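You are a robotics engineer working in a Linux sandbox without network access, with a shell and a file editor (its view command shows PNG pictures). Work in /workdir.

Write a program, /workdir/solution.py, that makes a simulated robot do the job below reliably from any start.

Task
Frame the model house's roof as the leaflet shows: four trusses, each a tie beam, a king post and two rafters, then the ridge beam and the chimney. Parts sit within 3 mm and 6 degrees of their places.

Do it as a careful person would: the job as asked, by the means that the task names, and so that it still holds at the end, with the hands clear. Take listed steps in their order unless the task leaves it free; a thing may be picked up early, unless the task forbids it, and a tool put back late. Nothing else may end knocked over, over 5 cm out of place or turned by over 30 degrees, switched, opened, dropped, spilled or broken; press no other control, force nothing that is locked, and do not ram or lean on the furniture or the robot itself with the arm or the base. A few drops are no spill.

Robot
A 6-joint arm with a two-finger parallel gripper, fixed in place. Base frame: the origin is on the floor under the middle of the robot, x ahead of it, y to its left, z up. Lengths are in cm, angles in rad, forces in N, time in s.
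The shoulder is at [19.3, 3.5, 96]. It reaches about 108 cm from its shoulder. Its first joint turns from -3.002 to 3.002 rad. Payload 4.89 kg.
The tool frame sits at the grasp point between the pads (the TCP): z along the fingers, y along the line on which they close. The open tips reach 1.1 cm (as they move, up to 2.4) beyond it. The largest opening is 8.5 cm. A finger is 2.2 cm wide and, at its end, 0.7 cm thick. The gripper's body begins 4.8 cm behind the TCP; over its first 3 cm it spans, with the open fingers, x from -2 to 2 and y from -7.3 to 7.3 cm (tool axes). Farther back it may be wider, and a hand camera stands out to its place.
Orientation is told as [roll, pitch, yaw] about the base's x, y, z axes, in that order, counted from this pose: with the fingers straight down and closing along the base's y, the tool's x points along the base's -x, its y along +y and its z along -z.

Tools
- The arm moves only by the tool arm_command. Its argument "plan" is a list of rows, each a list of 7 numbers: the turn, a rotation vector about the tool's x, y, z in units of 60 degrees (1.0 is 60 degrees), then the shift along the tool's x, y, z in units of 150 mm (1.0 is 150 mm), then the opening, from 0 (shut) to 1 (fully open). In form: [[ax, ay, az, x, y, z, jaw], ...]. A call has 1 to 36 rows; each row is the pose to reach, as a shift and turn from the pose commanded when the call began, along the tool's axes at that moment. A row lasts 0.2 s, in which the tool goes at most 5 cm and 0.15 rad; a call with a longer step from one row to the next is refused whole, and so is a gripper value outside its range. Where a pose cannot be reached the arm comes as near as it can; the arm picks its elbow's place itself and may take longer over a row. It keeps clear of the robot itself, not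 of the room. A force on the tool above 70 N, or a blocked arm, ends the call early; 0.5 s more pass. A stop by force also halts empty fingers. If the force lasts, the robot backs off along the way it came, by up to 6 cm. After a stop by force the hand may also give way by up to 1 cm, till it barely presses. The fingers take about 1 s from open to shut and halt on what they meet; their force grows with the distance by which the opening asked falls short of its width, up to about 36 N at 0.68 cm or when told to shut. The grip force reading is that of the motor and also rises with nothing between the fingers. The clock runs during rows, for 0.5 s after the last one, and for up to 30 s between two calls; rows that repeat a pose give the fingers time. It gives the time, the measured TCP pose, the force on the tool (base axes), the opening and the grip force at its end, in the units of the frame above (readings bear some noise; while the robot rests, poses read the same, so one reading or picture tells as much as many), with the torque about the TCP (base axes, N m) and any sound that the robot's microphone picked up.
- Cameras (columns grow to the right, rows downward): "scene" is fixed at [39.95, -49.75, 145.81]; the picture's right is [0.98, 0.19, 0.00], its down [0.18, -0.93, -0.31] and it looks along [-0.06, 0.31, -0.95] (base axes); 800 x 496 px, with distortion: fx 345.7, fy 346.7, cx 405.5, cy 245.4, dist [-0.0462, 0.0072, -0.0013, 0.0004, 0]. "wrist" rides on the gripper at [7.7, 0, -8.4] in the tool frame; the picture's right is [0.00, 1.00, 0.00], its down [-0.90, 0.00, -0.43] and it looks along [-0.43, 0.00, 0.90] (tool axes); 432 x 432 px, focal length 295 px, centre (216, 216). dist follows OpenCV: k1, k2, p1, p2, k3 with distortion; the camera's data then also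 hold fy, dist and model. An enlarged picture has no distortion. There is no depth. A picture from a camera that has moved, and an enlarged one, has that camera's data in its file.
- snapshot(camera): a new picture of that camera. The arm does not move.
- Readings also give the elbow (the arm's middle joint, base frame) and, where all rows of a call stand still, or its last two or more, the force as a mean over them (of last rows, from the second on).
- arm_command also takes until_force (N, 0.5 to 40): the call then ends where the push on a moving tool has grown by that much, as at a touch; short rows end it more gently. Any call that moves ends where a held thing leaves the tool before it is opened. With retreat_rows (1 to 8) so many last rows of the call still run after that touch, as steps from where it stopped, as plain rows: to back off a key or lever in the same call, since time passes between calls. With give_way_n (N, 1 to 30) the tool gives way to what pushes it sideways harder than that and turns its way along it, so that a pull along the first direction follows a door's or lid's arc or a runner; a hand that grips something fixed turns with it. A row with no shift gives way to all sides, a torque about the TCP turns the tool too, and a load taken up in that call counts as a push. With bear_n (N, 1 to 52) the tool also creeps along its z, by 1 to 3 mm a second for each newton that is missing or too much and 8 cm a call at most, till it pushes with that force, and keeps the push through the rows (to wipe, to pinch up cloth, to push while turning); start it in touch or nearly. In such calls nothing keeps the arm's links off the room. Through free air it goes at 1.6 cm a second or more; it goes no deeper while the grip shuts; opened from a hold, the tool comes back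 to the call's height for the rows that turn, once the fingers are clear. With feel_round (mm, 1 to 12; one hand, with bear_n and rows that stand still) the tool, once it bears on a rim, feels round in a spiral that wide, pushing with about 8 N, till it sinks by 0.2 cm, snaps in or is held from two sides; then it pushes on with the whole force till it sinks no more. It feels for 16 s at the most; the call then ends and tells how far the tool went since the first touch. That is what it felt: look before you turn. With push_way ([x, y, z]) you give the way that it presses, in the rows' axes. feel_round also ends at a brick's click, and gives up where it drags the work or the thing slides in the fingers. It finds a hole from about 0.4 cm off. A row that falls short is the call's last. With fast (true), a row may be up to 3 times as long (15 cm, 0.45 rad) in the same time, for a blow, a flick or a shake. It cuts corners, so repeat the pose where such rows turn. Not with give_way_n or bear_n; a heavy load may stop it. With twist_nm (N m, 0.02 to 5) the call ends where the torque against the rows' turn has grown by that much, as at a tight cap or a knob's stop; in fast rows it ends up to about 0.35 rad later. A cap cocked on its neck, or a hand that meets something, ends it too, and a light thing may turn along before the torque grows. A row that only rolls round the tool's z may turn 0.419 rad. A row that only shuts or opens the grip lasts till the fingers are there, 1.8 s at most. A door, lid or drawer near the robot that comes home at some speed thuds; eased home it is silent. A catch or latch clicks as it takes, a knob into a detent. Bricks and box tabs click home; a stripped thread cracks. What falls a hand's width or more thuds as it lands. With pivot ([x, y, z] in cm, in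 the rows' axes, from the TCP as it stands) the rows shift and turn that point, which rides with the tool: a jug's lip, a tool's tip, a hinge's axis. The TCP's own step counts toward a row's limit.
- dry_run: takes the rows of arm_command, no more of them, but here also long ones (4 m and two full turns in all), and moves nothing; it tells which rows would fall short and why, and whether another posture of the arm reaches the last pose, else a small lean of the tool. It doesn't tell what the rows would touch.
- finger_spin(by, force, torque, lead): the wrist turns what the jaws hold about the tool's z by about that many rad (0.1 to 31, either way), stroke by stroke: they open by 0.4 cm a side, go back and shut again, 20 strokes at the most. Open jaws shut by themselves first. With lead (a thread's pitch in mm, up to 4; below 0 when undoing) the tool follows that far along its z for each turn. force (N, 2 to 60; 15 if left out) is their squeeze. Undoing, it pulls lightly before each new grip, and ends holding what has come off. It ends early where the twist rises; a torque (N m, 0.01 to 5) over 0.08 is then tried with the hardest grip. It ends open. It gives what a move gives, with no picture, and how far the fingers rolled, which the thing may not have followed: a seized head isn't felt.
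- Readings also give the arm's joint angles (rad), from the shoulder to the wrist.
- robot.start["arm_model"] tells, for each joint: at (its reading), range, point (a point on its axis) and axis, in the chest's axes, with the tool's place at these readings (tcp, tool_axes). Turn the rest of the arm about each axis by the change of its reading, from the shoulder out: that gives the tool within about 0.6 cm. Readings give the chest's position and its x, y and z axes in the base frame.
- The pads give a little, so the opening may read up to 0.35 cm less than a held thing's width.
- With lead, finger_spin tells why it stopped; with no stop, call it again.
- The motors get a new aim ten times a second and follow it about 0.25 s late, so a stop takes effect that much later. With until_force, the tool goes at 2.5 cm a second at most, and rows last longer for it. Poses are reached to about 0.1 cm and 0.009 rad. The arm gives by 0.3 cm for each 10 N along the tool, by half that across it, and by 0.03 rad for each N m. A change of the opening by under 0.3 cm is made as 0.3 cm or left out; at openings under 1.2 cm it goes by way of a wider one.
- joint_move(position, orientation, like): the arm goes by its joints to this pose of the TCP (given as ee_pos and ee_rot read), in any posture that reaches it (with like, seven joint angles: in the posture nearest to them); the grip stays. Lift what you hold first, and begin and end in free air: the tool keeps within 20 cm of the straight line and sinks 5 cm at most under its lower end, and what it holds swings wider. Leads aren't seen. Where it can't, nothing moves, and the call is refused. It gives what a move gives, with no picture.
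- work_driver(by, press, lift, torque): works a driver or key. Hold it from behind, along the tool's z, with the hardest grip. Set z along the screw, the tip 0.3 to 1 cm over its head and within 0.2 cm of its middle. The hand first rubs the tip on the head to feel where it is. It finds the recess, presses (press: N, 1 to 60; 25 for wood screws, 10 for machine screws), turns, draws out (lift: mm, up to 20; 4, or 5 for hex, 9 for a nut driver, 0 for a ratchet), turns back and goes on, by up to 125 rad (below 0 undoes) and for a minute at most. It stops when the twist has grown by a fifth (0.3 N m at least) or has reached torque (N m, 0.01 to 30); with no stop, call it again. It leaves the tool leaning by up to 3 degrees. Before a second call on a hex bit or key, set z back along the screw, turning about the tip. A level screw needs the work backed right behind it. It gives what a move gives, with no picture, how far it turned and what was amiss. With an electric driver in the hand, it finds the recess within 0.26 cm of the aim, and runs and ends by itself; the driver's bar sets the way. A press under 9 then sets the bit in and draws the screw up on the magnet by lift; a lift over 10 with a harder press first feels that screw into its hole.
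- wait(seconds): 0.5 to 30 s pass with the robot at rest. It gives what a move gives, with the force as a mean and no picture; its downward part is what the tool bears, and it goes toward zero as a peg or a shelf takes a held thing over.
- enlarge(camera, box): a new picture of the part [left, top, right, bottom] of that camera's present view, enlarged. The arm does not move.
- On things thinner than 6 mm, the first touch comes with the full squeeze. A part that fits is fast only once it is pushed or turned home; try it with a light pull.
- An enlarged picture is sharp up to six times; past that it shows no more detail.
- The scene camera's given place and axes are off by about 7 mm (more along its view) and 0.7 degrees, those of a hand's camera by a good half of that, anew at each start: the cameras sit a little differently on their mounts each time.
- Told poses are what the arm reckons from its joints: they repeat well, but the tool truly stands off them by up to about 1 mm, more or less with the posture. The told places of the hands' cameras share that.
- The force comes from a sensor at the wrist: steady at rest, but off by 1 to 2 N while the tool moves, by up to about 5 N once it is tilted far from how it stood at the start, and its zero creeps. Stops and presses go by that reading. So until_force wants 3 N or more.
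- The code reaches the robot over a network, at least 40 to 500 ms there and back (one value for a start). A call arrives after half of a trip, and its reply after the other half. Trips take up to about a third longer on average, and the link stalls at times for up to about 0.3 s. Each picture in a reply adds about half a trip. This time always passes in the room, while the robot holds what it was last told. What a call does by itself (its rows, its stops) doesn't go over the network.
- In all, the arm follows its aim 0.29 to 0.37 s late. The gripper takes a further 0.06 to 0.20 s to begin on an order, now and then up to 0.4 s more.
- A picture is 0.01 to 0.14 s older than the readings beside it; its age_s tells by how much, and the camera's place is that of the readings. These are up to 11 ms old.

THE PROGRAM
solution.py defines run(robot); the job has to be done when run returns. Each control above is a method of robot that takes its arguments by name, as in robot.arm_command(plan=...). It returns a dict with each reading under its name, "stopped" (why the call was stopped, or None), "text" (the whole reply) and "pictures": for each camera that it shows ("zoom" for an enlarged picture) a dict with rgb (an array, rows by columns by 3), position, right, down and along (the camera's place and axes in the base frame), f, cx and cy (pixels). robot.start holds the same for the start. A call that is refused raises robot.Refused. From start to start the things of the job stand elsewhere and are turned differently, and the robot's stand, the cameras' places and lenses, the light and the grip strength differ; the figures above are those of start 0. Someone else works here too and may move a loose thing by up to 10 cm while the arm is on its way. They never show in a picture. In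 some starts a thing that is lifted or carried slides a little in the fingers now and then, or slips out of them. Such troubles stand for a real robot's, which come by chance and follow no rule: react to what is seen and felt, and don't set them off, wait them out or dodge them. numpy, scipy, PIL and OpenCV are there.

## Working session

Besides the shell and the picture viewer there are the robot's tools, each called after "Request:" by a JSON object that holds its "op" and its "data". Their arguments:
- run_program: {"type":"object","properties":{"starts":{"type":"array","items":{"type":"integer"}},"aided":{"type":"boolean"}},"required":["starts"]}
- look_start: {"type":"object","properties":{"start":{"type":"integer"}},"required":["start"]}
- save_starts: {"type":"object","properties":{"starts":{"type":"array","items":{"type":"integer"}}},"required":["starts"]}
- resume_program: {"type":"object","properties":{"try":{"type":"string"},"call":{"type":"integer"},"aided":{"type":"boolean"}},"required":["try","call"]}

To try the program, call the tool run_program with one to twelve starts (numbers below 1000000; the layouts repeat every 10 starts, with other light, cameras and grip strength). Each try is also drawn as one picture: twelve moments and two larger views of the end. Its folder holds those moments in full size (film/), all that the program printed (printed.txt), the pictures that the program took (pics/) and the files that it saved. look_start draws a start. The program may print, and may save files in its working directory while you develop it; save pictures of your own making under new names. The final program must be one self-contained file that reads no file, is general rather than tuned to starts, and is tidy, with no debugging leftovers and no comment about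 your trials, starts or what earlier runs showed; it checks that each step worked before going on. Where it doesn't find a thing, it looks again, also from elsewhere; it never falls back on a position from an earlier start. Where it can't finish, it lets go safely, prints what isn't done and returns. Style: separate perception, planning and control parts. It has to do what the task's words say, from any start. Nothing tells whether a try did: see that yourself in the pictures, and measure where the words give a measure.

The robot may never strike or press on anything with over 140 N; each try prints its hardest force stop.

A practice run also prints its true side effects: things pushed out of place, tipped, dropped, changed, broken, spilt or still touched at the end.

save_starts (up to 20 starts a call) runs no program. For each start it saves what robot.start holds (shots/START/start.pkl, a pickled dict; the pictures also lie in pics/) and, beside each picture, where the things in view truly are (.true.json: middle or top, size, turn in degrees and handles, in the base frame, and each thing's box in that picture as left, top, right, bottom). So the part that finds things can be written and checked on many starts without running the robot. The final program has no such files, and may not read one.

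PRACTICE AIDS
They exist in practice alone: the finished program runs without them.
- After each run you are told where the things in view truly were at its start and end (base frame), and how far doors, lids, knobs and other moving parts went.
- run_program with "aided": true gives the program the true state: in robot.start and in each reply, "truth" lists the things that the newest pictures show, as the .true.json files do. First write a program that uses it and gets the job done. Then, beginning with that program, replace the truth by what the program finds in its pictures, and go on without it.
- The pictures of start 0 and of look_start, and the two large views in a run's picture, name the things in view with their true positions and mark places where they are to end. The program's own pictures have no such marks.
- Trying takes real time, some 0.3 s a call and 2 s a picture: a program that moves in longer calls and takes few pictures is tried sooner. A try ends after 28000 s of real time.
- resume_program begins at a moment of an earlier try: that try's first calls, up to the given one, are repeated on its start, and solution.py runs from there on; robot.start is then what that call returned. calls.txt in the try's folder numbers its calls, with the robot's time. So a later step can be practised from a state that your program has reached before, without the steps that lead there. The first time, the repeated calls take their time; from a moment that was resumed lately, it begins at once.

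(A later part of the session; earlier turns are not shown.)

```bash
cd /workdir && ls && cat dev/build.sh && wc -l src/*.py && cat src/00_head.py src/10_geometry.py src/20_kit.py
```

```text
dev
pics
runs
shots
solution.py
src
start0
v
#!/bin/bash
# dev/build.sh [extra files]: joins the sources (and a development tail) into solution.py
cd /workdir && cat src/*.py "$@" > solution.py && python3 -c "import ast;ast.parse(open('solution.py').read())" && wc -l solution.py
    19 src/00_head.py
   200 src/10_geometry.py
   222 src/20_kit.py
   208 src/30_fit.py
   199 src/32_find.py
    73 src/33_beams.py
   403 src/34_scene.py
   212 src/40_motion.py
   366 src/50_plan.py
   128 src/60_control.py
   152 src/70_survey.py
   288 src/80_job.py
  2470 total
"""Frames the model house's roof in the leaflet's order.

Four tie beams, four king posts, the four rafters on the chimney's side, the other four, the ridge
beam and the chimney. A part that lies the wrong way for its place is first stood in a square socket
and taken anew.

The file runs from geometry and the kit's drawings over perception, planning and control to the job
itself. Lengths are in cm, angles in rad. A pose is a 4 x 4 matrix.
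"""
import contextlib
import copy
import functools
import itertools

import cv2
import numpy as np
from scipy.spatial import ConvexHull, cKDTree
from scipy.spatial.transform import Rotation


# ======================================================================================================
# Geometry
# ======================================================================================================

X, Y, Z = np.eye(3)
DEG = np.pi / 180
inv = np.linalg.inv


def unit(v):
    v = np.asarray(v, float)
    return v / np.maximum(np.linalg.norm(v, axis=-1, keepdims=True), 1e-12)


def pose(rotation=np.eye(3), position=(0, 0, 0)):
    T = np.eye(4)
    T[:3, :3], T[:3, 3] = rotation, position
    return T


def shift(*position):
    return pose(position=np.ravel(position))


def turn(axis, angle=1.0):
    return pose(cv2.Rodrigues(np.asarray(axis, float) * angle)[0])


def frame(y, z, position=(0, 0, 0)):
    """The pose with this z axis whose y axis lies as near to y as it can."""
    z = unit(z)
    x = unit(np.cross(y, z))
    return pose(np.column_stack([x, np.cross(z, x), z]), position)


def apply(T, points):
    return np.asarray(points, float) @ T[:3, :3].T + T[:3, 3]


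def rotation_vector(T):
    return Rotation.from_matrix(T[:3, :3]).as_rotvec()


def apart(A, B):
    """Distance and angle between two poses."""
    cosine = (np.trace(A[:3, :3].T @ B[:3, :3]) - 1) / 2
    return np.linalg.norm(A[:3, 3] - B[:3, 3]), np.arccos(np.clip(cosine, -1, 1))


def blend(A, B, share):
    return pose((A @ turn(rotation_vector(inv(A) @ B), share))[:3, :3], A[:3, 3] + share * (B[:3, 3] - A[:3, 3]))


def box(x0, x1, y0, y1, z0, z1):
    return np.array(list(itertools.product((x0, x1), (y0, y1), (z0, z1))), float)


def prism(outline, half_width):
    """An outline in the x-z plane, drawn out along y."""
    return np.array([(x, y, z) for x, z in outline for y in (-half_width, half_width)], float)


def rings(x, y, levels, sides=20):
    """A round, upright solid through circles given as (radius, height)."""
    angles = np.arange(sides) * 2 * np.pi / sides
    return np.array([(x + r * np.cos(a), y + r * np.sin(a), z) for r, z in levels for a in angles])


def scattered(points, count):
    """So many of the points, each as far as can be from those before it."""
    distance, chosen = np.linalg.norm(points - points.mean(0), axis=1), []
    for _ in range(count):
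        chosen.append(points[distance.argmax()])
        to_last = np.linalg.norm(points - chosen[-1], axis=1)
        distance = np.minimum(distance, to_last) if len(chosen) > 1 else to_last
    return np.array(chosen)


def faces_of(points):
    """Planes (n, d) of a convex hull, with n . p + d <= 0 inside, and its edges as (i, j, n1, n2)."""
    hull = ConvexHull(points)
    edges = {}
    for a, neighbours in enumerate(hull.neighbors):
        for b in neighbours:
            if hull.equations[a, :3] @ hull.equations[b, :3] < 0.9999:
                ends = tuple(sorted(set(hull.simplices[a]) & set(hull.simplices[b])))
                edges[ends] = (*ends, hull.equations[a, :3], hull.equations[b, :3])
    first = np.unique(np.round(hull.equations, 5) + 0.0, axis=0, return_index=True)[1]
    return hull.equations[first], [edges[key] for key in sorted(edges)]


def steps(a, b, spacing):
    """Evenly spaced points between two points, the ends left out."""
    count = int(np.ceil(np.linalg.norm(b - a) / spacing))
    return a + np.outer((np.arange(count) + 0.5) / count, b - a)


class Shape:
    """A rigid body made of convex blocks and round pegs, with the rims of holes drawn on its faces.

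    blocks and pegs are lists of corner points; a rim is (closed outline, normal of its face).
    """

    def __init__(self, blocks, pegs=(), rims=(), spacing=0.23):
        self.hulls = [np.asarray(points, float) for points in (*blocks, *pegs)]
        self.block_count = len(blocks)
        described = [faces_of(points) for points in self.hulls]
        self.planes = [planes for planes, _ in described]
        self.corners = np.vstack(self.hulls)
        self.centre = (self.corners.min(0) + self.corners.max(0)) / 2
        self.radius = np.linalg.norm(self.corners - self.centre, axis=1).max()
        self.balls = np.array([(*p.mean(0), np.linalg.norm(p - p.mean(0), axis=1).max()) for p in self.hulls])
        self.thickness = np.array([np.ptp(points, axis=0).min() for points in self.hulls])
        self._sample_edges(described, rims, spacing)
        self._sample_surface(described)

    def depth(self, points, skip=None):
        """About the distance of points from the body; below zero inside."""
        found = [(points @ planes[:, :3].T + planes[:, 3]).max(1) for k, planes in enumerate(self.planes) if k != skip]
        return np.min(found, axis=0) if found else np.full(len(points), np.inf)

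    def _exposed(self, k, point, normal, other):
        """The normal of the surface that truly meets an edge of block k where a neighbour hides its own."""
        for j, planes in enumerate(self.planes[:self.block_count]):
            height = planes[:, :3] @ point + planes[:, 3]
            through = planes[np.abs(height) < 0.01, :3]
            if j != k and height.max() < 0.01 and len(through) and (through @ normal).min() < -0.99:
                beside = through[(through @ normal > -0.99) & (through @ other > 0.3)]
                return beside[0] if len(beside) else -normal
        return normal

    def _sample_edges(self, described, rims, spacing):
        rows = []
        for k, (points, (_, edges)) in enumerate(zip(self.hulls, described)):
            is_peg = k >= self.block_count
            for i, j, n1, n2 in edges:
                along = unit(points[j] - points[i])
                for p in steps(points[i], points[j], 0.13 if is_peg else spacing):
                    if is_peg:
                        if p[2] > points[:, 2].min() + 0.01:
                            rows.append((*p, *along, *n1, *n2, PEG, k))
                        continue
                    m1, m2 = self._exposed(k, p, n1, n2), self._exposed(k, p, n2, n1)
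                    if m1 @ m2 < 0.99:
                        rows.append((*p, *along, *m1, *m2, CORNER, k))
        for outline, normal in rims:
            for a, b in zip(outline, np.roll(outline, -1, axis=0)):
                rows += [(*p, *unit(b - a), *normal, *normal, RIM, 0) for p in steps(a, b, 0.13)]
        self._edges = np.array(rows)
        self.keep_edges(slice(None))

    def keep_edges(self, which):
        self._edges = self._edges[which]
        self.edge_points, self.edge_along, self.edge_n1, self.edge_n2 = np.split(self._edges[:, :12], 4, axis=1)
        self.edge_kind, self.edge_hull = self._edges[:, 12:].astype(int).T

    def _sample_surface(self, described):
        found, spacing = [], max(0.35, self.radius / 45)
        for k, (points, (planes, edges)) in enumerate(zip(self.hulls, described)):
            if k >= self.block_count:
                low, high = points.min(0), points.max(0)
                cloud = rings(*(low + high)[:2] / 2, [((high - low)[0] / 2, z) for z in
                                                      np.arange(high[2], low[2], -spacing)], 6)
            else:
                grid = np.stack(np.meshgrid(*[np.arange(a + 0.05, b, spacing) for a, b in
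                                              zip(points.min(0), points.max(0))]), -1).reshape(-1, 3)
                height = grid @ planes[:, :3].T + planes[:, 3]
                nearest, below = height.argmax(1), height.max(1)
                skin = (grid - below[:, None] * planes[nearest, :3])[(below < 0) & (below > -spacing)]
                cloud = np.vstack([points, skin, *[steps(points[i], points[j], spacing) for i, j, _, _ in edges]])
            found.append(cloud[self.depth(cloud, skip=k) > -0.02])
        self.surface = np.vstack(found)

    def meet(self, k, eye, rays, inset=0.0):
        """How far along each ray from the eye, in the body's own frame, hull k begins; infinite where it is missed."""
        planes = self.planes[k]
        rate = rays @ planes[:, :3].T
        meet = -(planes[:, :3] @ eye + planes[:, 3] + inset) / np.where(np.abs(rate) < 1e-9, 1e-9, rate)
        enter = np.where(rate <= -1e-9, meet, 0).max(-1)
        return np.where(enter < np.where(rate > -1e-9, meet, np.inf).min(-1), enter, np.inf)

    def hides(self, T, eye, points):
        """Which of the points this body, standing at T, hides from the eye."""
        back = inv(T)
        eye, points = apply(back, eye), apply(back, points)
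        length = np.linalg.norm(points - eye, axis=1)
        rays = (points - eye) / length[:, None]
        to_balls = self.balls[:, :3] - eye
        reach = rays @ to_balls.T
        near = ((to_balls ** 2).sum(1) - reach ** 2 < self.balls[:, 3] ** 2) & (reach - self.balls[:, 3] < length[:, None])
        hidden = np.zeros(len(points), bool)
        for k in np.flatnonzero(near.any(0)):
            which = np.flatnonzero(near[:, k])
            hidden[which] |= self.meet(k, eye, rays[which], 0.015) < length[which] - 0.03
        return hidden


CORNER, PEG, RIM = range(3)


# ======================================================================================================
# The kit: what its pieces look like, how they can rest and where they belong
# ======================================================================================================

TRUSS_Y = (-9.0, -3.0, 3.0, 9.0)
BASE_TOP, WALL_X, WALL_TOP, WALL_DOWEL_TOP = 1.2, 9.2, 5.2, 7.7
TIE_TOP, RIDGE_HEIGHT = WALL_TOP + 1.4, 1.7
SOCKET_X, SOCKET_TOP, HOLDER_TOP, SOCKET_DEPTH = -12.4, 3.2, 2.0, 2.0
POST_TENON, POST_ARM_TOP, POST_ARM_X, POST_TOP = 1.2, 4.75, 1.8, 8.5
POST_PITCH, STAND_TOP, RACK_PLATE = 4.7, 1.8, 0.6
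RAFTER_END, RAFTER_TOP, RAFTER_BLOCK = 4.775, 2.6, 1.6
FOOT_KNEE, HEAD_KNEE = RAFTER_END - 2.1, -RAFTER_END + 1.85
FOOT_HOLE, HEAD_HOLE = RAFTER_END - 1.2, -RAFTER_END + 0.95
RAFTER_RISE = 2 * RAFTER_TOP - RAFTER_BLOCK
RAFTER_SLOPE = np.arctan2(RAFTER_RISE, FOOT_KNEE - HEAD_KNEE)
CHIMNEY_TENON = 1.95
LEAFLET_DEPTH = 14.6


def dowel(x, y, z0, z1, radius=0.27):
    return rings(x, y, [(radius, z0), (radius, z1 - 0.2), (radius - 0.1, z1)])


def round_hole(x, z, side, radius=0.32):
    return rings(x, 0, [(radius, z)], 16), side * Z


def square_hole(x, z, side, half):
    return np.array([(x + a * half, b * half, z) for a, b in ((-1, -1), (1, -1), (1, 1), (-1, 1))]), side * Z


def house_shape():
    """Origin on the table midway between the walls; the chimney's socket lies towards -x."""
    walls = [box(x - 0.8, x + 0.8, -10.5, 10.5, BASE_TOP, WALL_TOP) for x in (-WALL_X, WALL_X)]
    socket = box(SOCKET_X - 1.7, SOCKET_X + 1.7, -2.2, 2.2, BASE_TOP, SOCKET_TOP)
    dowels = [dowel(x, y, WALL_TOP, WALL_DOWEL_TOP) for x in (-WALL_X, WALL_X) for y in TRUSS_Y]
    return Shape([box(-15, 11.5, -11.5, 11.5, 0, BASE_TOP), *walls, socket], dowels,
                 [square_hole(SOCKET_X, SOCKET_TOP, 1, 0.84)], 0.37)


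def tie_shape():
    rims = [rim for s in (1, -1) for rim in (round_hole(-WALL_X, 0.7 * s, s, 0.31), round_hole(WALL_X, 0.7 * s, s, 0.31),
                                             square_hole(0, 0.7 * s, s, 0.41))]
    return Shape([box(-10.4, 10.4, -0.7, 0.7, -0.7, 0.7)], rims=rims, spacing=0.37)


def ridge_shape():
    rims = [round_hole(x, RIDGE_HEIGHT / 2 * s, s, 0.33) for s in (1, -1) for x in TRUSS_Y]
    return Shape([box(-10.8, 10.8, -0.75, 0.75, -RIDGE_HEIGHT / 2, RIDGE_HEIGHT / 2)], rims=rims, spacing=0.37)


def post_shape():
    """Origin at the end of the tenon; the arms reach along x."""
    arms = [prism([(0.74 * s, 2.8), (2.7 * s, 4.1), (2.7 * s, POST_ARM_TOP), (0.74 * s, POST_ARM_TOP)], 0.7)
            for s in (-1, 1)]
    dowels = [dowel(0, 0, POST_TOP, 9.8)] + [dowel(s * POST_ARM_X, 0, POST_ARM_TOP, 5.92) for s in (-1, 1)]
    return Shape([box(-0.74, 0.74, -0.7, 0.7, POST_TENON, POST_TOP), *arms,
                  box(-0.38, 0.38, -0.38, 0.38, 0, POST_TENON)], dowels)


def rafter_shape():
    """Origin in the middle; the foot, which is the longer block, lies towards +x and -z."""
    low, high, block = -RAFTER_TOP, RAFTER_TOP, RAFTER_BLOCK
    bar = prism([(FOOT_KNEE, low), (FOOT_KNEE, low + block), (HEAD_KNEE, high), (HEAD_KNEE, high - block)], 0.7)
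    rims = [round_hole(FOOT_HOLE, low, -1), round_hole(FOOT_HOLE, low + block, 1),
            round_hole(HEAD_HOLE, high, 1), round_hole(HEAD_HOLE, high - block, -1)]
    return Shape([box(FOOT_KNEE, RAFTER_END, -0.7, 0.7, low, low + block), bar,
                  box(-RAFTER_END, HEAD_KNEE, -0.7, 0.7, high - block, high)], rims=rims, spacing=0.19)


def chimney_shape():
    """Origin at the end of the tenon; the broad sides face along x."""
    return Shape([box(-1.38, 1.38, -1.78, 1.78, CHIMNEY_TENON, 12.45), box(-1.6, 1.6, -2, 2, 12.45, 13),
                  box(-0.8, 0.8, -0.8, 0.8, 0, CHIMNEY_TENON)])


def rack_shape():
    pins = [dowel(x, (i - 1.5) * POST_PITCH, z, z + 0.6, 0.2) for i in range(4) for x, z in ((-3.4, RACK_PLATE), (3.95, 4.2))]
    return Shape([box(-5.03, 5.9, -9.5, 9.5, 0, RACK_PLATE), box(3.16, 4.75, -9.5, 9.5, RACK_PLATE, 4.2)], pins, spacing=0.37)


def stand_shape():
    return Shape([box(-3, 3, -9.5, 9.5, 0, 0.4), box(-2, 2, -9.5, 9.5, 0.4, STAND_TOP)], spacing=0.37)


def holder_shape():
    return Shape([box(-2.2, 2.2, -2.2, 2.2, 0, HOLDER_TOP)], rims=[square_hole(0, HOLDER_TOP, 1, 0.87)])


def leaflet_shape():
    """Origin in the middle of the lower edge; the sheet leans towards +x."""
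    sheet = prism([(0, 0.3), (0.3, 0.15), (LEAFLET_DEPTH + 0.3, 27.85), (LEAFLET_DEPTH, 28)], 21)
    return Shape([sheet, box(0.4, LEAFLET_DEPTH, -21, 21, 0, 0.3)], spacing=0.8)


SHAPES = {"house": house_shape(), "tie": tie_shape(), "ridge": ridge_shape(), "post": post_shape(),
          "rafter": rafter_shape(), "chimney": chimney_shape(), "rack": rack_shape(), "stand": stand_shape(),
          "holder": holder_shape(), "leaflet": leaflet_shape()}
COUNTS = {"house": 1, "leaflet": 1, "chimney": 1, "post": 4, "stand": 1, "rack": 2, "holder": 1, "tie": 4, "ridge": 1,
          "rafter": 8}
PARTS, BEAMS = ("tie", "post", "rafter", "ridge", "chimney"), ("tie", "ridge")


class Body:
    """One thing in the room, or one that rides with the hand.

    A built-in part has the house as its bearer. Conviction is how much the pictures so far favour the way round
    that a part is taken to be; stays are the poses in which it has been set down on its way, and mishaps count
    how often it has been left in the hand by a setback.
    """

    def __init__(self, kind, T, shape=None, rides=False):
        self.kind, self.T, self.shape, self.rides = kind, T, shape or SHAPES[kind], rides
        self.flat, self.merit, self.bearer = True, 1.0, None
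        self.sunk, self.examined, self.views = 0.0, False, []
        self.conviction, self.stays, self.mishaps = 0.0, [], 0

    def at(self, T):
        """A copy that stands elsewhere."""
        other = copy.copy(self)
        other.T = T
        return other

    @property
    def middle(self):
        return apply(self.T, self.shape.centre)

    @property
    def corners(self):
        return apply(self.T, self.shape.corners)


HALF_TURNS = [turn(axis, np.pi) for axis in (Z, X, Y)]
SYMMETRIES = {"tie": HALF_TURNS, "ridge": HALF_TURNS, "post": HALF_TURNS[:1], "chimney": HALF_TURNS[:1], "rafter": []}


class Place:
    """Where a part belongs, in the house's frame.

    The part goes down onto its pegs or into its hole by the depth; till then it keeps off its neighbours by the berth.
    Joints are (point, the place of what it meets there).
    """

    def __init__(self, name, kind, T, depth, joints=(), berth=np.zeros(3)):
        self.name, self.kind, self.depth, self.joints, self.berth = name, kind, depth, joints, berth
        self.T, self.poses = T, [T] + [T @ S for S in SYMMETRIES[kind]]


def leaflet_steps():
    """The places to be filled, step by step."""
    foot_z = TIE_TOP - POST_TENON
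    ties = [Place(f"tie beam {n}", "tie", shift(0, y, TIE_TOP - 0.7), WALL_DOWEL_TOP - WALL_TOP)
            for n, y in enumerate(TRUSS_Y, 1)]
    posts = [Place(f"king post {n}", "post", shift(0, y, foot_z), POST_TENON, [((0, y, TIE_TOP), tie)])
             for n, (y, tie) in enumerate(zip(TRUSS_Y, ties), 1)]
    rafters = [[Place(f"rafter {n} on the {name} side", "rafter",
                      shift(side * (WALL_X - FOOT_HOLE), y, TIE_TOP + RAFTER_TOP) @ turn(Z, np.pi * (side < 0)), 1.2,
                      [((side * WALL_X, y, TIE_TOP), None), ((side * POST_ARM_X, y, foot_z + POST_ARM_TOP + 1), post)],
                      0.4 * side * X)
                for n, (y, post) in enumerate(zip(TRUSS_Y, posts), 1)] for side, name in ((-1, "chimney's"), (1, "far"))]
    ridge = Place("ridge beam", "ridge", shift(0, 0, foot_z + POST_TOP + RIDGE_HEIGHT / 2) @ turn(Z, np.pi / 2), 1.3,
                  [((0, y, foot_z + POST_TOP + 1), post) for y, post in zip(TRUSS_Y, posts)])
    chimney = Place("chimney", "chimney", shift(SOCKET_X, 0, SOCKET_TOP - CHIMNEY_TENON), CHIMNEY_TENON)
    return [ties, posts, *rafters, [ridge], [chimney]]


STEPS = leaflet_steps()
# How each part stands in a square socket, counted from the middle of the socket's floor.
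STANDING = {"rafter": [turn(Y, -s * np.pi / 2) @ shift(s * RAFTER_END, 0, -s * (RAFTER_TOP - RAFTER_BLOCK / 2)) for s in (1, -1)],
            "tie": [turn(Y, -s * np.pi / 2) @ shift(s * 10.4, 0, 0) for s in (1, -1)],
            "ridge": [], "post": [np.eye(4)], "chimney": [np.eye(4)]}
# How far a rafter that stands on its foot or on its head leans over, in the holder and in the house's tighter socket.
LEANS = {("rafter", "holder"): (1.8 * DEG, 4.9 * DEG), ("rafter", "house"): (0.4 * DEG, 3.4 * DEG)}


# The hand, in the tool frame

PAD_THICKNESS = 0.1


def fingertip(gap):
    """How far the tips reach beyond the TCP."""
    return min(2.4, 1.1 + np.sqrt(5.715 ** 2 - (gap / 2 - 0.46) ** 2) - 4.28)


def hand_boxes(gap):
    """Boxes that enclose the hand, as (pose, half sizes); those of the fingers stand on the +y side only."""
    def upright(x, y0, y1, z0, z1):
        return shift(0, (y0 + y1) / 2, (z0 + z1) / 2), np.array([x, (y1 - y0) / 2, (z1 - z0) / 2])

    def link(a, b, x, radius):
        a, b = np.r_[0, a], np.r_[0, b]
        return frame(np.cross(b - a, X), b - a, (a + b) / 2), np.array([x, radius, np.linalg.norm(b - a) / 2 + 0.7 * radius])

    side, tip = gap / 2, fingertip(gap)
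    swing = np.arctan2(3.76, 4.3) - np.arcsin((side - 0.46) / 5.715)
    knuckle = (3.06 + 3.15 * np.cos(swing) + 0.41 * np.sin(swing), -8.32 + 3.15 * np.sin(swing) - 0.41 * np.cos(swing))
    heel, root = (side + 2.55, tip - 5.05), (side + 0.8, tip - 4.45)
    return [upright(1.1, side, side + 0.7, tip - 3.8, tip), upright(1.0, side + 0.7, side + 1.35, tip - 4.4, tip - 0.7),
            link(root, heel, 1.35, 0.65), link(heel, knuckle, 1.4, 0.7), link((1.27, -7.67), root, 1.95, 0.6),
            upright(2.0, -4.0, 4.0, -7.8, -4.8), upright(3.8, -4.3, 4.3, -14.2, -7.4),
            (shift(8.2, 0, -9.5) @ turn(Y, -0.445), np.array([1.8, 1.8, 1.5])),
            (shift(-5.0, 0, -9.6), np.array([1.9, 1.9, 2.1])),
            (shift(5.4, 0, -11.0) @ turn(Y, -0.445), np.array([2.2, 0.7, 0.7]))]


@functools.lru_cache(None)
def hand_shape(gap, margin=0.1):
    corners = [apply(T, box(*np.outer(half + margin, (-1, 1)).ravel())) for T, half in hand_boxes(gap)[:6]]
    return Shape(corners + [points * (1, -1, 1) for points in corners[:5]], spacing=0.5)


def pads_shape(gap):
    """The two fingertips, with only the straight edges that frame their black gripping faces."""
    tip = fingertip(gap)
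    shape = Shape([box(-1.1, 1.1, s * gap / 2, s * (gap / 2 + 0.7), tip - 3.8, tip) for s in (-1, 1)], spacing=0.1)
    x, y, z = shape.edge_points.T
    kept = (np.abs(y) < gap / 2 + 0.01) & (z > tip - 3.3) & ((np.abs(x) < 0.7) | (z < tip - 0.4))
    y += PAD_THICKNESS * np.sign(y) * (x > 1.09)
    shape.keep_edges(kept)
    return shape
```

```bash
cd /workdir && cat src/80_job.py
```

```text
# ======================================================================================================
# The job: building
# ======================================================================================================

MOST_STEPS, MOST_SETBACKS, MOST_MISHAPS = 250, 40, 2
GOOD_ENOUGH = {"tie": 6.0, "post": 6.0, "rafter": 14.0, "ridge": 6.0, "chimney": 6.0}
# Attempt by attempt, where to try for a socket and for a place: so far along the pads, and so far across them.
SOCKET_PECKS = [[(0, 0)], [(0, 0), (0, 0.08), (0, -0.08)], [(0.12, 0), (-0.12, 0), (0.25, 0), (-0.25, 0)],
                [(0.2, 0.08), (-0.2, -0.08), (0.2, -0.08), (-0.2, 0.08)], [(0.42, 0), (-0.42, 0), (0.6, 0), (-0.6, 0)]]
PLACE_PECKS = [(0, 0), (0, 0), (0.13, 0), (-0.13, 0), (0, 0.1), (0, -0.1), (0, 0)]
# A load whose foot stands off to one side of the pads droops back towards them by this share of the way.
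DROOP = 0.013
FREE_RUNNING = 2.8


class Builder(Surveyor):
    """Takes the parts to their places, one carry at a time."""

    def __init__(self, robot):
        super().__init__(robot)
        self.latest = self.attempt = self.rechecked = None
        self.checked = 0

    def advance(self, places):
        """Takes the part that is easiest to get one hop nearer to its place."""
        kind = places[0].kind
        queue = self.planner.queue(kind, self.latest)
        if not queue:
            return self.search(kind)
        routes = []
        for goals, by_table in ((places[:1], False), (places[:1], True), (places, True))[:len(places) + 1]:
            for part, toll in queue:
                as_laid_out = part.flat and part.conviction >= LEAST_CONVICTION and kind != "rafter"
                if not part.examined and not as_laid_out and (not self.inspect(part) or part.bearer):
                    return None
                hops, cost = self.planner.route(part, goals, by_table=by_table)
                routes += [(cost + toll, part, hops[0])] if hops else []
                if cost + toll < GOOD_ENOUGH[kind] + 3 * by_table:
                    break
            if any(cost < GOOD_ENOUGH[kind] + 3 + 6 * by_table for cost, _, _ in routes):
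                break
        if not routes:
            return self.drag([part for part, _ in queue])
        _, part, hop = min(routes, key=lambda route: route[0])
        self.take(part, hop)
        return self.put(hop)

    def clear_house(self, stray):
        """Lays a part that fell on the house on the table again, or first what has been built in its way."""
        if not stray.examined:
            return self.inspect(stray)
        for part in self.planner.in_the_way(stray) or [stray]:
            hops, _ = self.planner.route(part, ())
            if hops:
                self.take(part, hops[0])
                return self.put(hops[0])
        return self.drag([stray])

    def drag(self, parts):
        """Draws one of some parts, which no grasp reaches, into the open under the shut fingertips."""
        arm = self.arm
        for part in parts:
            plan = self.planner.drag(part)
            if plan:
                break
        else:
            raise Setback(f"no {parts[0].kind} can be reached")
        (T, travel), arm.opening, self.latest = plan, 0.0, part
        self.go(shift(0, 0, 4) @ T)
        self.planner.failed.append(T)
        arm.feel(shift(0, 0, -0.5) @ T, force=3, step=0.3)
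        arm.rub(shift(travel) @ arm.aim, 4.0)
        self.scene.move(part, shift((arm.tool - T)[:3, 3] * (1, 1, 0)) @ part.T)
        arm.rise(5)
        self.inspect(part)

    def take(self, part, hop):
        """Takes a part from where it rests, and lifts it clear."""
        arm, scene, grasp = self.arm, self.scene, hop.grasp
        self.latest, self.attempt, arm.opening = part, part.T @ grasp.T, hop.to_take
        self.go(self.attempt @ shift(0, 0, -HOVER))
        view = self.look(part.corners)
        if not scene.follow(part, view) or part.merit < CERTAIN and not part.examined:
            self.inspect(part)
            raise Setback(f"a {part.kind} is not where it was")
        scene.review([view])
        T = view.place(part) @ grasp.T
        distance, angle = apart(self.attempt, T)
        if distance > 0.8 or angle > 0.12 or self.planner.space(part).hand_room(T, hop.to_take) < -0.1:
            raise Setback(f"a {part.kind} lies otherwise than thought")
        if not arm.feel(T @ shift(0, 0, 2 - HOVER), T) and apart(arm.tool, T)[0] > 0.5:
            self.back_out(part, "the fingers met something on their way to")
        arm.grip(0)
        if abs(arm.gap - grasp.width) > 0.25:
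            arm.grip(hop.to_take)
            self.back_out(part, "the fingers did not close on")
        scene.take_up(part, arm.tool, grasp)
        arm.held_width = grasp.width
        if not arm.feel(shift(0, 0, LIFT + part.sunk) @ arm.aim, force=15):
            arm.grip(hop.to_take)
            self.back_out(scene.set_down(arm.tool @ part.T, part.sunk), "something holds back")

    def back_out(self, part, trouble):
        self.arm.draw_back(HOVER)
        self.inspect(part)
        raise Setback(f"{trouble} a {part.kind}")

    def sight(self, station):
        """Looks at the load over its station; tells the tool pose that would set it down there."""
        scene, load, support = self.scene, self.scene.load, station.support
        view = self.look(np.vstack([apply(T, load.shape.corners) for T in (self.arm.tool @ load.T, station.T)]))
        if not scene.track_load(view):
            self.arm.rise(station.depth + 2)
            self.put_aside()
            raise Setback(f"the {load.kind} did not sit in the fingers as it should")
        if support is None:
            return station.T @ inv(load.T)
        if scene.track(support, [view]) < TRACKED[support.kind] * (0.5 if support is self.rechecked else 1):
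            self.arm.rise(station.depth + 1)
            self.rechecked, self.attempt = support, self.attempt if support is self.rechecked else None
            self.inspect(support)
            raise Setback(f"the {support.kind} may have moved")
        play = scene.play(station.place) if station.place else np.eye(4)
        return view.place(support) @ play @ station.local @ inv(load.T)

    def aim_for(self, hop):
        """As sight; and makes sure that the hand still has room if the load has slid in it."""
        T, space = self.sight(hop.station), self.planner.space()
        distance, angle = apart(T, hop.station.T @ hop.grasp.T)
        if (distance > 0.3 or angle > 0.05) and min(
                space.hand_room(T, hop.to_leave), space.hand_room(T, self.gap) - 0.15 * bool(hop.station.place)) < 0:
            raise Setback(f"the hand has no room to put the {self.scene.load.kind} down")
        return T

    def misfit(self, T):
        """How far the load's corners are, at most, from where they would be with the tool at T."""
        return np.abs(apply(self.arm.tool, self.scene.load.corners) - apply(T, self.scene.load.corners)).max(0)

    def put(self, hop):
        """Carries the load to its station, lets it down there and lets go."""
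        arm, station = self.arm, hop.station
        self.attempt = station.T @ inv(self.scene.load.T)
        self.go(self.planner.lookout(station, self.gap))
        T = self.aim_for(hop)
        self.go(shift(station.berth + (station.depth + LIFT) * Z) @ T)
        for attempt in range(len(PLACE_PECKS if station.place else SOCKET_PECKS)):
            near = arm.feel(shift(station.berth + (station.depth + 1.3) * Z) @ T, shift(0, 0, station.depth + 0.5) @ T, force=5)
            if near and self.let_down(self.sight(station) if station.support else T, station, attempt):
                return self.let_go(hop.to_leave, station)
            arm.rise(max(0.6, T[2, 3] + station.depth + 1.3 - arm.aim[2, 3]))
            T = self.aim_for(hop)
        raise Setback(f"the {self.scene.load.kind} does not go into its place")

    def peck(self, T, depth, aside, force):
        """Tries to get the load started on its pegs or in its hole, somewhat aside from T.

        Tells the tool pose that would then set it down, whether the tool got low enough, and the push and the twist on it.
        """
        arm, across = self.arm, unit(T[:3, 1] * (1, 1, 0))
        T = shift(aside[0] * np.cross(across, Z) + aside[1] * across) @ T
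        if arm.aim[2, 3] < T[2, 3] + depth + 0.15:
            arm.feel(shift(0, 0, 0.3) @ arm.aim, shift(0, 0, depth + 0.2) @ T, force=5, step=0.2)
        elif self.misfit(T)[:2].max() > 0.06:
            arm.feel(shift(0, 0, depth + 0.2) @ T, force=5, step=0.2)
        push, twist = arm.press(shift(0, 0, depth - 0.45) @ T, force, 0.14)
        return T, arm.tool[2, 3] - T[2, 3] < depth - 0.25, push, twist

    def thread(self, T, station, attempt):
        """Gets the load started at its station; tells the tool pose that then sets it down, or None."""
        most_twist = 0.2 + 0.05 * attempt
        if not station.place:
            corners = self.scene.load.corners
            foot = corners[np.argsort(apply(T, corners)[:, 2])[:4]].mean(0)
            for aside in SOCKET_PECKS[attempt]:
                spot, low, _, twist = self.peck(T, station.depth, np.add(aside, (0, DROOP * foot[1])), 5)
                if low:
                    return spot if twist < most_twist else None
            return None
        spot, low, push, twist = self.peck(T, station.depth, PLACE_PECKS[attempt], 12)
        if low and push < FREE_RUNNING and twist < most_twist:
            return spot
        if attempt >= (len(PLACE_PECKS) - 1 if low else 2):
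            self.arm.feel_round()
            return T
        return None

    def let_down(self, T, station, attempt):
        """Brings the load down from just above its station; tells whether it went home."""
        T = self.thread(T, station, attempt) if station.support else T
        if T is None:
            return False
        self.arm.press(shift(0, 0, -0.2) @ T, 12 if station.place else 5, 0.25)
        return (self.misfit(self.sight(station)) < (0.25 if station.place else (1.0, 1.0, 0.6))).all()

    def let_go(self, opening, station):
        """Opens the fingers, draws them back and sees how the part stands."""
        arm, scene = self.arm, self.scene
        arm.grip(opening)
        T = arm.tool @ scene.load.T @ station.sag
        if not station.place:
            T[2, 3] = station.settled.T[2, 3]
        part = self.latest = scene.set_down(T, 0.0 if station.place else station.depth)
        arm.draw_back(HOVER)
        seen = scene.follow(part, self.look(part.corners)) and (scene.enter(part) or not station.place)
        if not seen and not (self.inspect(part) and (part.bearer or not station.place)):
            raise Setback(f"the {part.kind} did not stay as it was put")
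        self.rechecked, self.doubts = None, 0

    def put_aside(self):
        """Lays the load on a free stretch of the table, however it sits in the fingers."""
        self.go(self.planner.over_free_table(self.gap))
        self.lay_down()

    def lay_down(self):
        """Lowers the load till it rests on whatever is below, and lets go."""
        arm = self.arm
        arm.feel(shift(0, 0, self.scene.table + fingertip(0) - arm.aim[2, 3]) @ arm.aim)
        arm.grip(min(FULL_GAP, arm.gap + 2))
        self.scene.drop(arm.tool)
        arm.draw_back(HOVER)

    def carry_on(self, places):
        """Finds a new route for a load whose first one has come to nothing, or puts it aside to be looked at anew."""
        load = self.scene.load
        part, held = load.at(self.arm.tool @ load.T), Grasp(inv(load.T), self.arm.held_width)
        wanted = places[0].kind == load.kind and load.mishaps < MOST_MISHAPS and not self.scene.strays()
        load.mishaps += 1
        for by_table in (False, True) if wanted else ():
            hops, _ = self.planner.route(part, places, held, by_table)
            if hops:
                return self.put(hops[0])
        return self.put_aside()

    def step(self):
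        """Does what is most pressing; tells whether there was anything left to do."""
        scene, places, self.attempt = self.scene, self.scene.open_places(), None
        if scene.ground is None:
            self.survey()
        elif self.doubts >= MOST_DOUBTS:
            self.take_stock()
        elif scene.lost:
            self.search(scene.lost[0].kind)
        elif scene.load:
            self.carry_on(places)
        elif scene.strays():
            self.clear_house(scene.strays()[0])
        elif len(scene.built) != self.checked and (not places or places in STEPS):
            self.check_roof()
            self.checked = len(scene.built)
        elif places:
            self.advance(places)
        else:
            return False
        return True

    def build(self):
        setbacks = 0
        for _ in range(MOST_STEPS):
            try:
                if setbacks >= MOST_SETBACKS or not self.step():
                    return
            except Slip as slip:
                print(f"Trying again: {slip}.")
                self.scene.drop(self.arm.tool)
                self.arm.grip(3.0)
            except (Setback, self.arm.robot.Refused) as trouble:
                print(f"Trying again: {trouble}.")
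                self.planner.failed += [self.attempt] * (self.attempt is not None)
                setbacks, self.doubts = setbacks + 1, self.doubts + 1

    def finish(self):
        """Leaves the hand empty and clear, and says what is not done."""
        for release in (self.put_aside, self.lay_down):
            with contextlib.suppress(Setback, self.arm.robot.Refused):
                if self.scene.load:
                    release()
        with contextlib.suppress(Setback, self.arm.robot.Refused):
            self.climb(self.scene.table + SAFE_HEIGHT + 6 - self.arm.aim[2, 3])
        undone = [place.name for step in STEPS for place in step if place not in self.scene.built]
        print(f"Not done: {', '.join(undone)}." if undone else "The roof is framed.")


def run(robot):
    builder = Builder(robot)
    builder.build()
    builder.finish()
```

```bash
cd /workdir && cat src/60_control.py src/70_survey.py
```

```text
# ======================================================================================================
# Control
# ======================================================================================================

MAX_ROWS, ROW_SHIFT, ROW_TURN = 36, 4.4, 0.13
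GUARD_FORCE = 12.0


class Setback(Exception):
    """A step did not work out. The scene holds what is known of the outcome, so the job can go on from there."""


class Slip(Setback):
    """What the fingers held has left them."""


class NoWay(Setback):
    """The arm has no clear way to a pose, and has not set out for it."""


def eased(poses):
    """Rows along closely spaced poses that ease in and out, in as many runs as their number calls for."""
    effort = np.cumsum([0] + [max(np.divide(apart(A, B), (ROW_SHIFT, ROW_TURN))) + 1e-9 for A, B in zip(poses[:-1], poses[1:])])
    runs = int(np.ceil(effort[-1] / (MAX_ROWS - 3)))
    length = effort[-1] / runs
    rows = np.arange(int(np.ceil(length)) + 2) + 0.5
    speed = np.minimum(1, np.minimum(rows, len(rows) - rows) / 2)
    for run in range(runs):
        marks = np.interp(length * (run + np.cumsum(speed) / speed.sum()), effort, np.arange(len(poses)))
        yield [blend(poses[int(k)], poses[min(int(k) + 1, len(poses) - 1)], k % 1) for k in marks]


class Arm:
    """Sends moves to the robot, and keeps its last readings and the aim from which the next rows count."""

    def __init__(self, robot):
        self.robot, self.reading = robot, robot.start
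        self.aim, self.doubt, self.opening, self.held_width = self.tool, 0.5, min(self.gap, FULL_GAP), 0.0

    @property
    def tool(self):
        turned = Rotation.from_euler("xyz", self.reading["ee_rot"]).as_matrix()
        return pose(turned, self.reading["ee_pos"]) @ DOWN

    @property
    def gap(self):
        return self.reading["finger_gap"]

    def send(self, poses, **options):
        """One call; tells whether the tool got to the last of the poses."""
        back = inv(self.aim)
        plan = [[*(rotation_vector(back @ T) / (60 * DEG)).tolist(), *((back @ T)[:3, 3] / 15).tolist(),
                 float(self.opening / FULL_GAP)] for T in poses]
        self.reading = self.robot.arm_command(plan=plan, **options)
        if self.gap < self.held_width - 0.6:
            self.lose_aim()
            raise Slip("a part slipped out of the fingers")
        distance, angle = apart(self.tool, poses[-1])
        if self.reading["stopped"] or distance > 0.6 or angle > 0.04:
            self.lose_aim()
            return False
        if apart(self.aim, poses[-1])[0] > 0.5:
            self.aim, self.doubt = blend(poses[-1], self.tool, self.doubt), max(0.2, self.doubt / (1 + self.doubt))
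        else:
            self.aim = poses[-1]
        return True

    def lose_aim(self):
        """After a stop the aim is only known to be near the tool; the next moves tell it better."""
        self.aim, self.doubt = self.tool, 0.9

    def follow(self, legs, safe_height):
        """Goes along legs of closely spaced poses; tells whether it got to the end.

        A leg that ends below the safe height stops at a touch, unless it leads upwards.
        """
        calls, start = [], self.aim
        for leg in legs:
            guarded = leg[-1][2, 3] < min(safe_height, start[2, 3] + 0.5 * apart(start, leg[-1])[0])
            options = {"until_force": GUARD_FORCE} if guarded else {}
            for rows in eased([start, *leg]):
                if calls and calls[-1][1] == options and len(calls[-1][0]) + len(rows) <= MAX_ROWS:
                    calls[-1][0].extend(rows)
                else:
                    calls.append((rows, options))
            start = leg[-1]
        return all(self.send(rows, **options) for rows, options in calls)

    def feel(self, *targets, force=4.0, step=0.5):
        """Goes straight from target to target in short rows until something resists; tells whether it got to the last."""
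        poses = [T for A, B in zip((self.aim, *targets), targets) for T in straight(A, B, step, 0.04)]
        return all(self.send(poses[k:k + MAX_ROWS], until_force=force) for k in range(0, len(poses), MAX_ROWS))

    def rise(self, height):
        return height <= 0 or self.feel(shift(0, 0, height) @ self.aim, force=20)

    def draw_back(self, distance):
        return self.feel(self.aim @ shift(0, 0, -distance), force=8)

    def press(self, T, force, step):
        """Pushes down to T; tells by how much the upward force grew, and the torque about the pads' axis."""
        before = self.reading
        self.feel(T, force=force, step=step)
        force, torque = (np.subtract(self.reading[name], before[name]) for name in ("wrist_force", "wrist_torque"))
        return force[2], abs(torque @ T[:3, 1])

    def feel_round(self):
        """Bears down on a rim and feels round for the hole."""
        self.send([self.aim] * 2, bear_n=8.0, feel_round=3.0, push_way=(-self.aim[2, :3]).tolist())
        self.lose_aim()

    def rub(self, T, force):
        """Goes straight to T while bearing down on what lies under the fingertips."""
        self.send([self.aim] * 4 + straight(self.aim, T, 0.4), bear_n=force, push_way=(-self.aim[2, :3]).tolist())
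        self.lose_aim()

    def grip(self, opening):
        self.opening, self.held_width = opening, 0.0
        self.send([self.aim] * 3)

    def photograph(self, zoom, centre):
        if zoom < 1.15:
            return self.robot.snapshot(camera="wrist")["pictures"]["wrist"]
        half = 216 / zoom
        u, v = np.clip(centre, half, 432 - half).tolist()
        return self.robot.enlarge(camera="wrist", box=[u - half, v - half, u + half, v + half])["pictures"]["zoom"]


# ======================================================================================================
# The job: looking around
# ======================================================================================================

MOST_ZOOM, SAFE_HEIGHT, MOST_DOUBTS = 2.5, 16.0, 3


class Surveyor:
    """Takes the hand and its camera around the table, and keeps the scene up to date.

    Doubts gather with each setback; when they are too many, the whole table is looked at anew.
    """

    def __init__(self, robot):
        self.arm, self.scene, self.kinematics = Arm(robot), Scene(), Kinematics(robot.start)
        self.lens = Lens(robot.start["pictures"]["wrist"], self.arm.tool)
        self.planner = Planner(self.kinematics, self.lens, self.scene)
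        self.scene.table, self.doubts = self.arm.tool[2, 3] - 24, 0
        self.staggers = itertools.cycle((0.5, -0.25, 0.25, -0.5, 0.0))

    @property
    def gap(self):
        return round(self.arm.gap if self.scene.load else self.arm.opening, 1)

    def climb(self, height):
        """Takes the hand so much higher, and nearer to the robot if the arm is at full stretch."""
        T = self.kinematics.setting_out(self.arm.aim).raised(self.arm.aim, height) if height > 0 else None
        if T is not None:
            self.arm.feel(T, force=20)

    def go(self, T):
        """Takes the hand to a pose by a clear way."""
        arm, safe_height = self.arm, self.scene.table + SAFE_HEIGHT
        legs = self.planner.way(arm.aim, T, self.gap)
        if legs is None and arm.aim[2, 3] < safe_height + 10:
            self.climb(5)
            legs = self.planner.way(arm.aim, T, self.gap)
        if legs and arm.follow(legs, safe_height):
            return
        self.planner.failed.append(T)
        if legs is None:
            raise NoWay("no clear way for the arm")
        self.doubts = MOST_DOUBTS
        self.climb(4)
        raise Setback("the arm was stopped on its way")

    def look(self, points=None):
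        """A view from where the hand is, enlarged as far as some points allow."""
        zoom, centre = 1.0, None
        if points is not None:
            pixels = self.lens.pixels(apply(inv(self.arm.tool), points))
            zoom = min(MOST_ZOOM, self.lens.size / (1.15 * np.ptp(pixels, axis=0).max() + 30))
            centre = (pixels.min(0) + pixels.max(0)) / 2
        view, load = View(self.arm.photograph(zoom, centre), self.lens, self.arm.gap), self.scene.load
        if load:
            view.riders.append(load.at(view.tool @ load.T))
        return view

    def tour(self, poses, points=None):
        """Views from those of some poses that the arm has a way to."""
        for T in poses:
            try:
                self.go(T)
            except NoWay:
                continue
            yield self.look(points)

    def look_round(self, points, count, distance, subject=None, taken=()):
        """Views of some points from different sides."""
        views = list(self.tour(self.planner.viewpoints(points, count, distance, self.arm.aim, self.gap, subject, taken), points))
        if not views:
            raise Setback("no place to look from")
        return views

    def view_house(self, count):
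        house = self.scene.house
        return self.look_round(np.vstack([body.corners for body in (house, *self.scene.built.values())]), count, 36, house)

    def view_table(self, stagger):
        """Views that cover the table around the house."""
        return list(self.tour(self.planner.survey(self.arm.aim, self.gap, stagger)))

    def find_house(self):
        """Sweeps the camera across the front of the robot till the house shows."""
        height, views = self.scene.table + 27, []
        bearings = (-28, 0, 28, 56)[::1 if self.kinematics.bearing(self.arm.tool[:3, 3]) < 14 * DEG else -1]
        stops = [(b, 50) for b in (*bearings, 84, -56)] + [(b, 64) for b in range(-42, 71, 28)]
        for view in self.tour(self.planner.overhead(bearing * DEG, reach, 0, height) for bearing, reach in stops):
            views.append(view)
            if len(views) > 1 and self.scene.find_house(views[-2:], height):
                return views
        raise Setback("the house is not to be seen")

    def survey(self):
        """Finds the house, the camera's true seat and all that stands on the table."""
        self.arm.opening, self.lens.error = FULL_GAP, np.eye(4)
        views = self.find_house() + self.view_house(4) + self.view_table(0.0)
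        if not self.scene.calibrate(views):
            raise Setback("the views do not agree on the house")
        self.scene.detect_layout(views)
        for body in [body for body in self.scene.bodies if body.merit < CERTAIN and body.kind != "leaflet"]:
            self.inspect(body)
        if any(self.scene.missing(kind) for kind in COUNTS):
            self.scene.detect_layout(views + self.view_table(next(self.staggers)))

    def inspect(self, body):
        """Has a close look at a thing, from more sides while it is in doubt which way round it is; tells whether it is there."""
        if body is self.scene.house:
            return self.scene.examine(body, self.view_house(4))
        views = []
        while len(views) < 5 and (not views or body.kind in LOOKALIKES and not body.bearer and body.conviction < FAIR_CONVICTION):
            views += self.look_round(body.corners, 2, 14 + 1.6 * body.shape.radius, body, views)
            if not self.scene.examine(body, views):
                self.scene.lose(body)
                return False
        return True

    def check_roof(self):
        """Sees where the house stands and, unless a load is in the way, whether all that was built still sits in its place.

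        What bears a part that does is taken to do so too.
        """
        scene, views = self.scene, self.view_house(3)
        if scene.track(scene.house, views) < TRACKED["house"] and scene.examine(scene.house, views):
            scene.track(scene.house, views)
        for place, part in reversed([] if scene.load else list(scene.built.items())):
            if not scene.bears(place) and not (scene.confirm(part, views) and scene.enter(part)):
                self.inspect(part)
        return views

    def take_stock(self):
        """Looks at the house and the whole table anew."""
        self.doubts = 0
        self.scene.take_stock(self.check_roof() + self.view_table(next(self.staggers)))

    def search(self, kind):
        """Looks for a missing thing of a kind: around where it last was, and then all over the table."""
        scene, views = self.scene, []
        for body in [body for body in scene.lost if body.kind == kind][:1]:
            for radius, count, distance in ((11, 3, 30), (22, 4, 40)):
                middle = np.r_[body.middle[:2], scene.table + 2]
                views += self.look_round(middle + rings(0, 0, [(radius, 0)], 12), count, distance, body, views)
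                scene.review(views)
                if scene.detect(kind, views, middle[:2] - radius - 8, middle[:2] + radius + 8, kind in PARTS):
                    return
        missing = scene.missing(kind)
        self.take_stock()
        scene.lost = [body for body in scene.lost if body.kind != kind]
        if scene.missing(kind) >= missing:
            raise Setback(f"a {kind} is not to be found")
```

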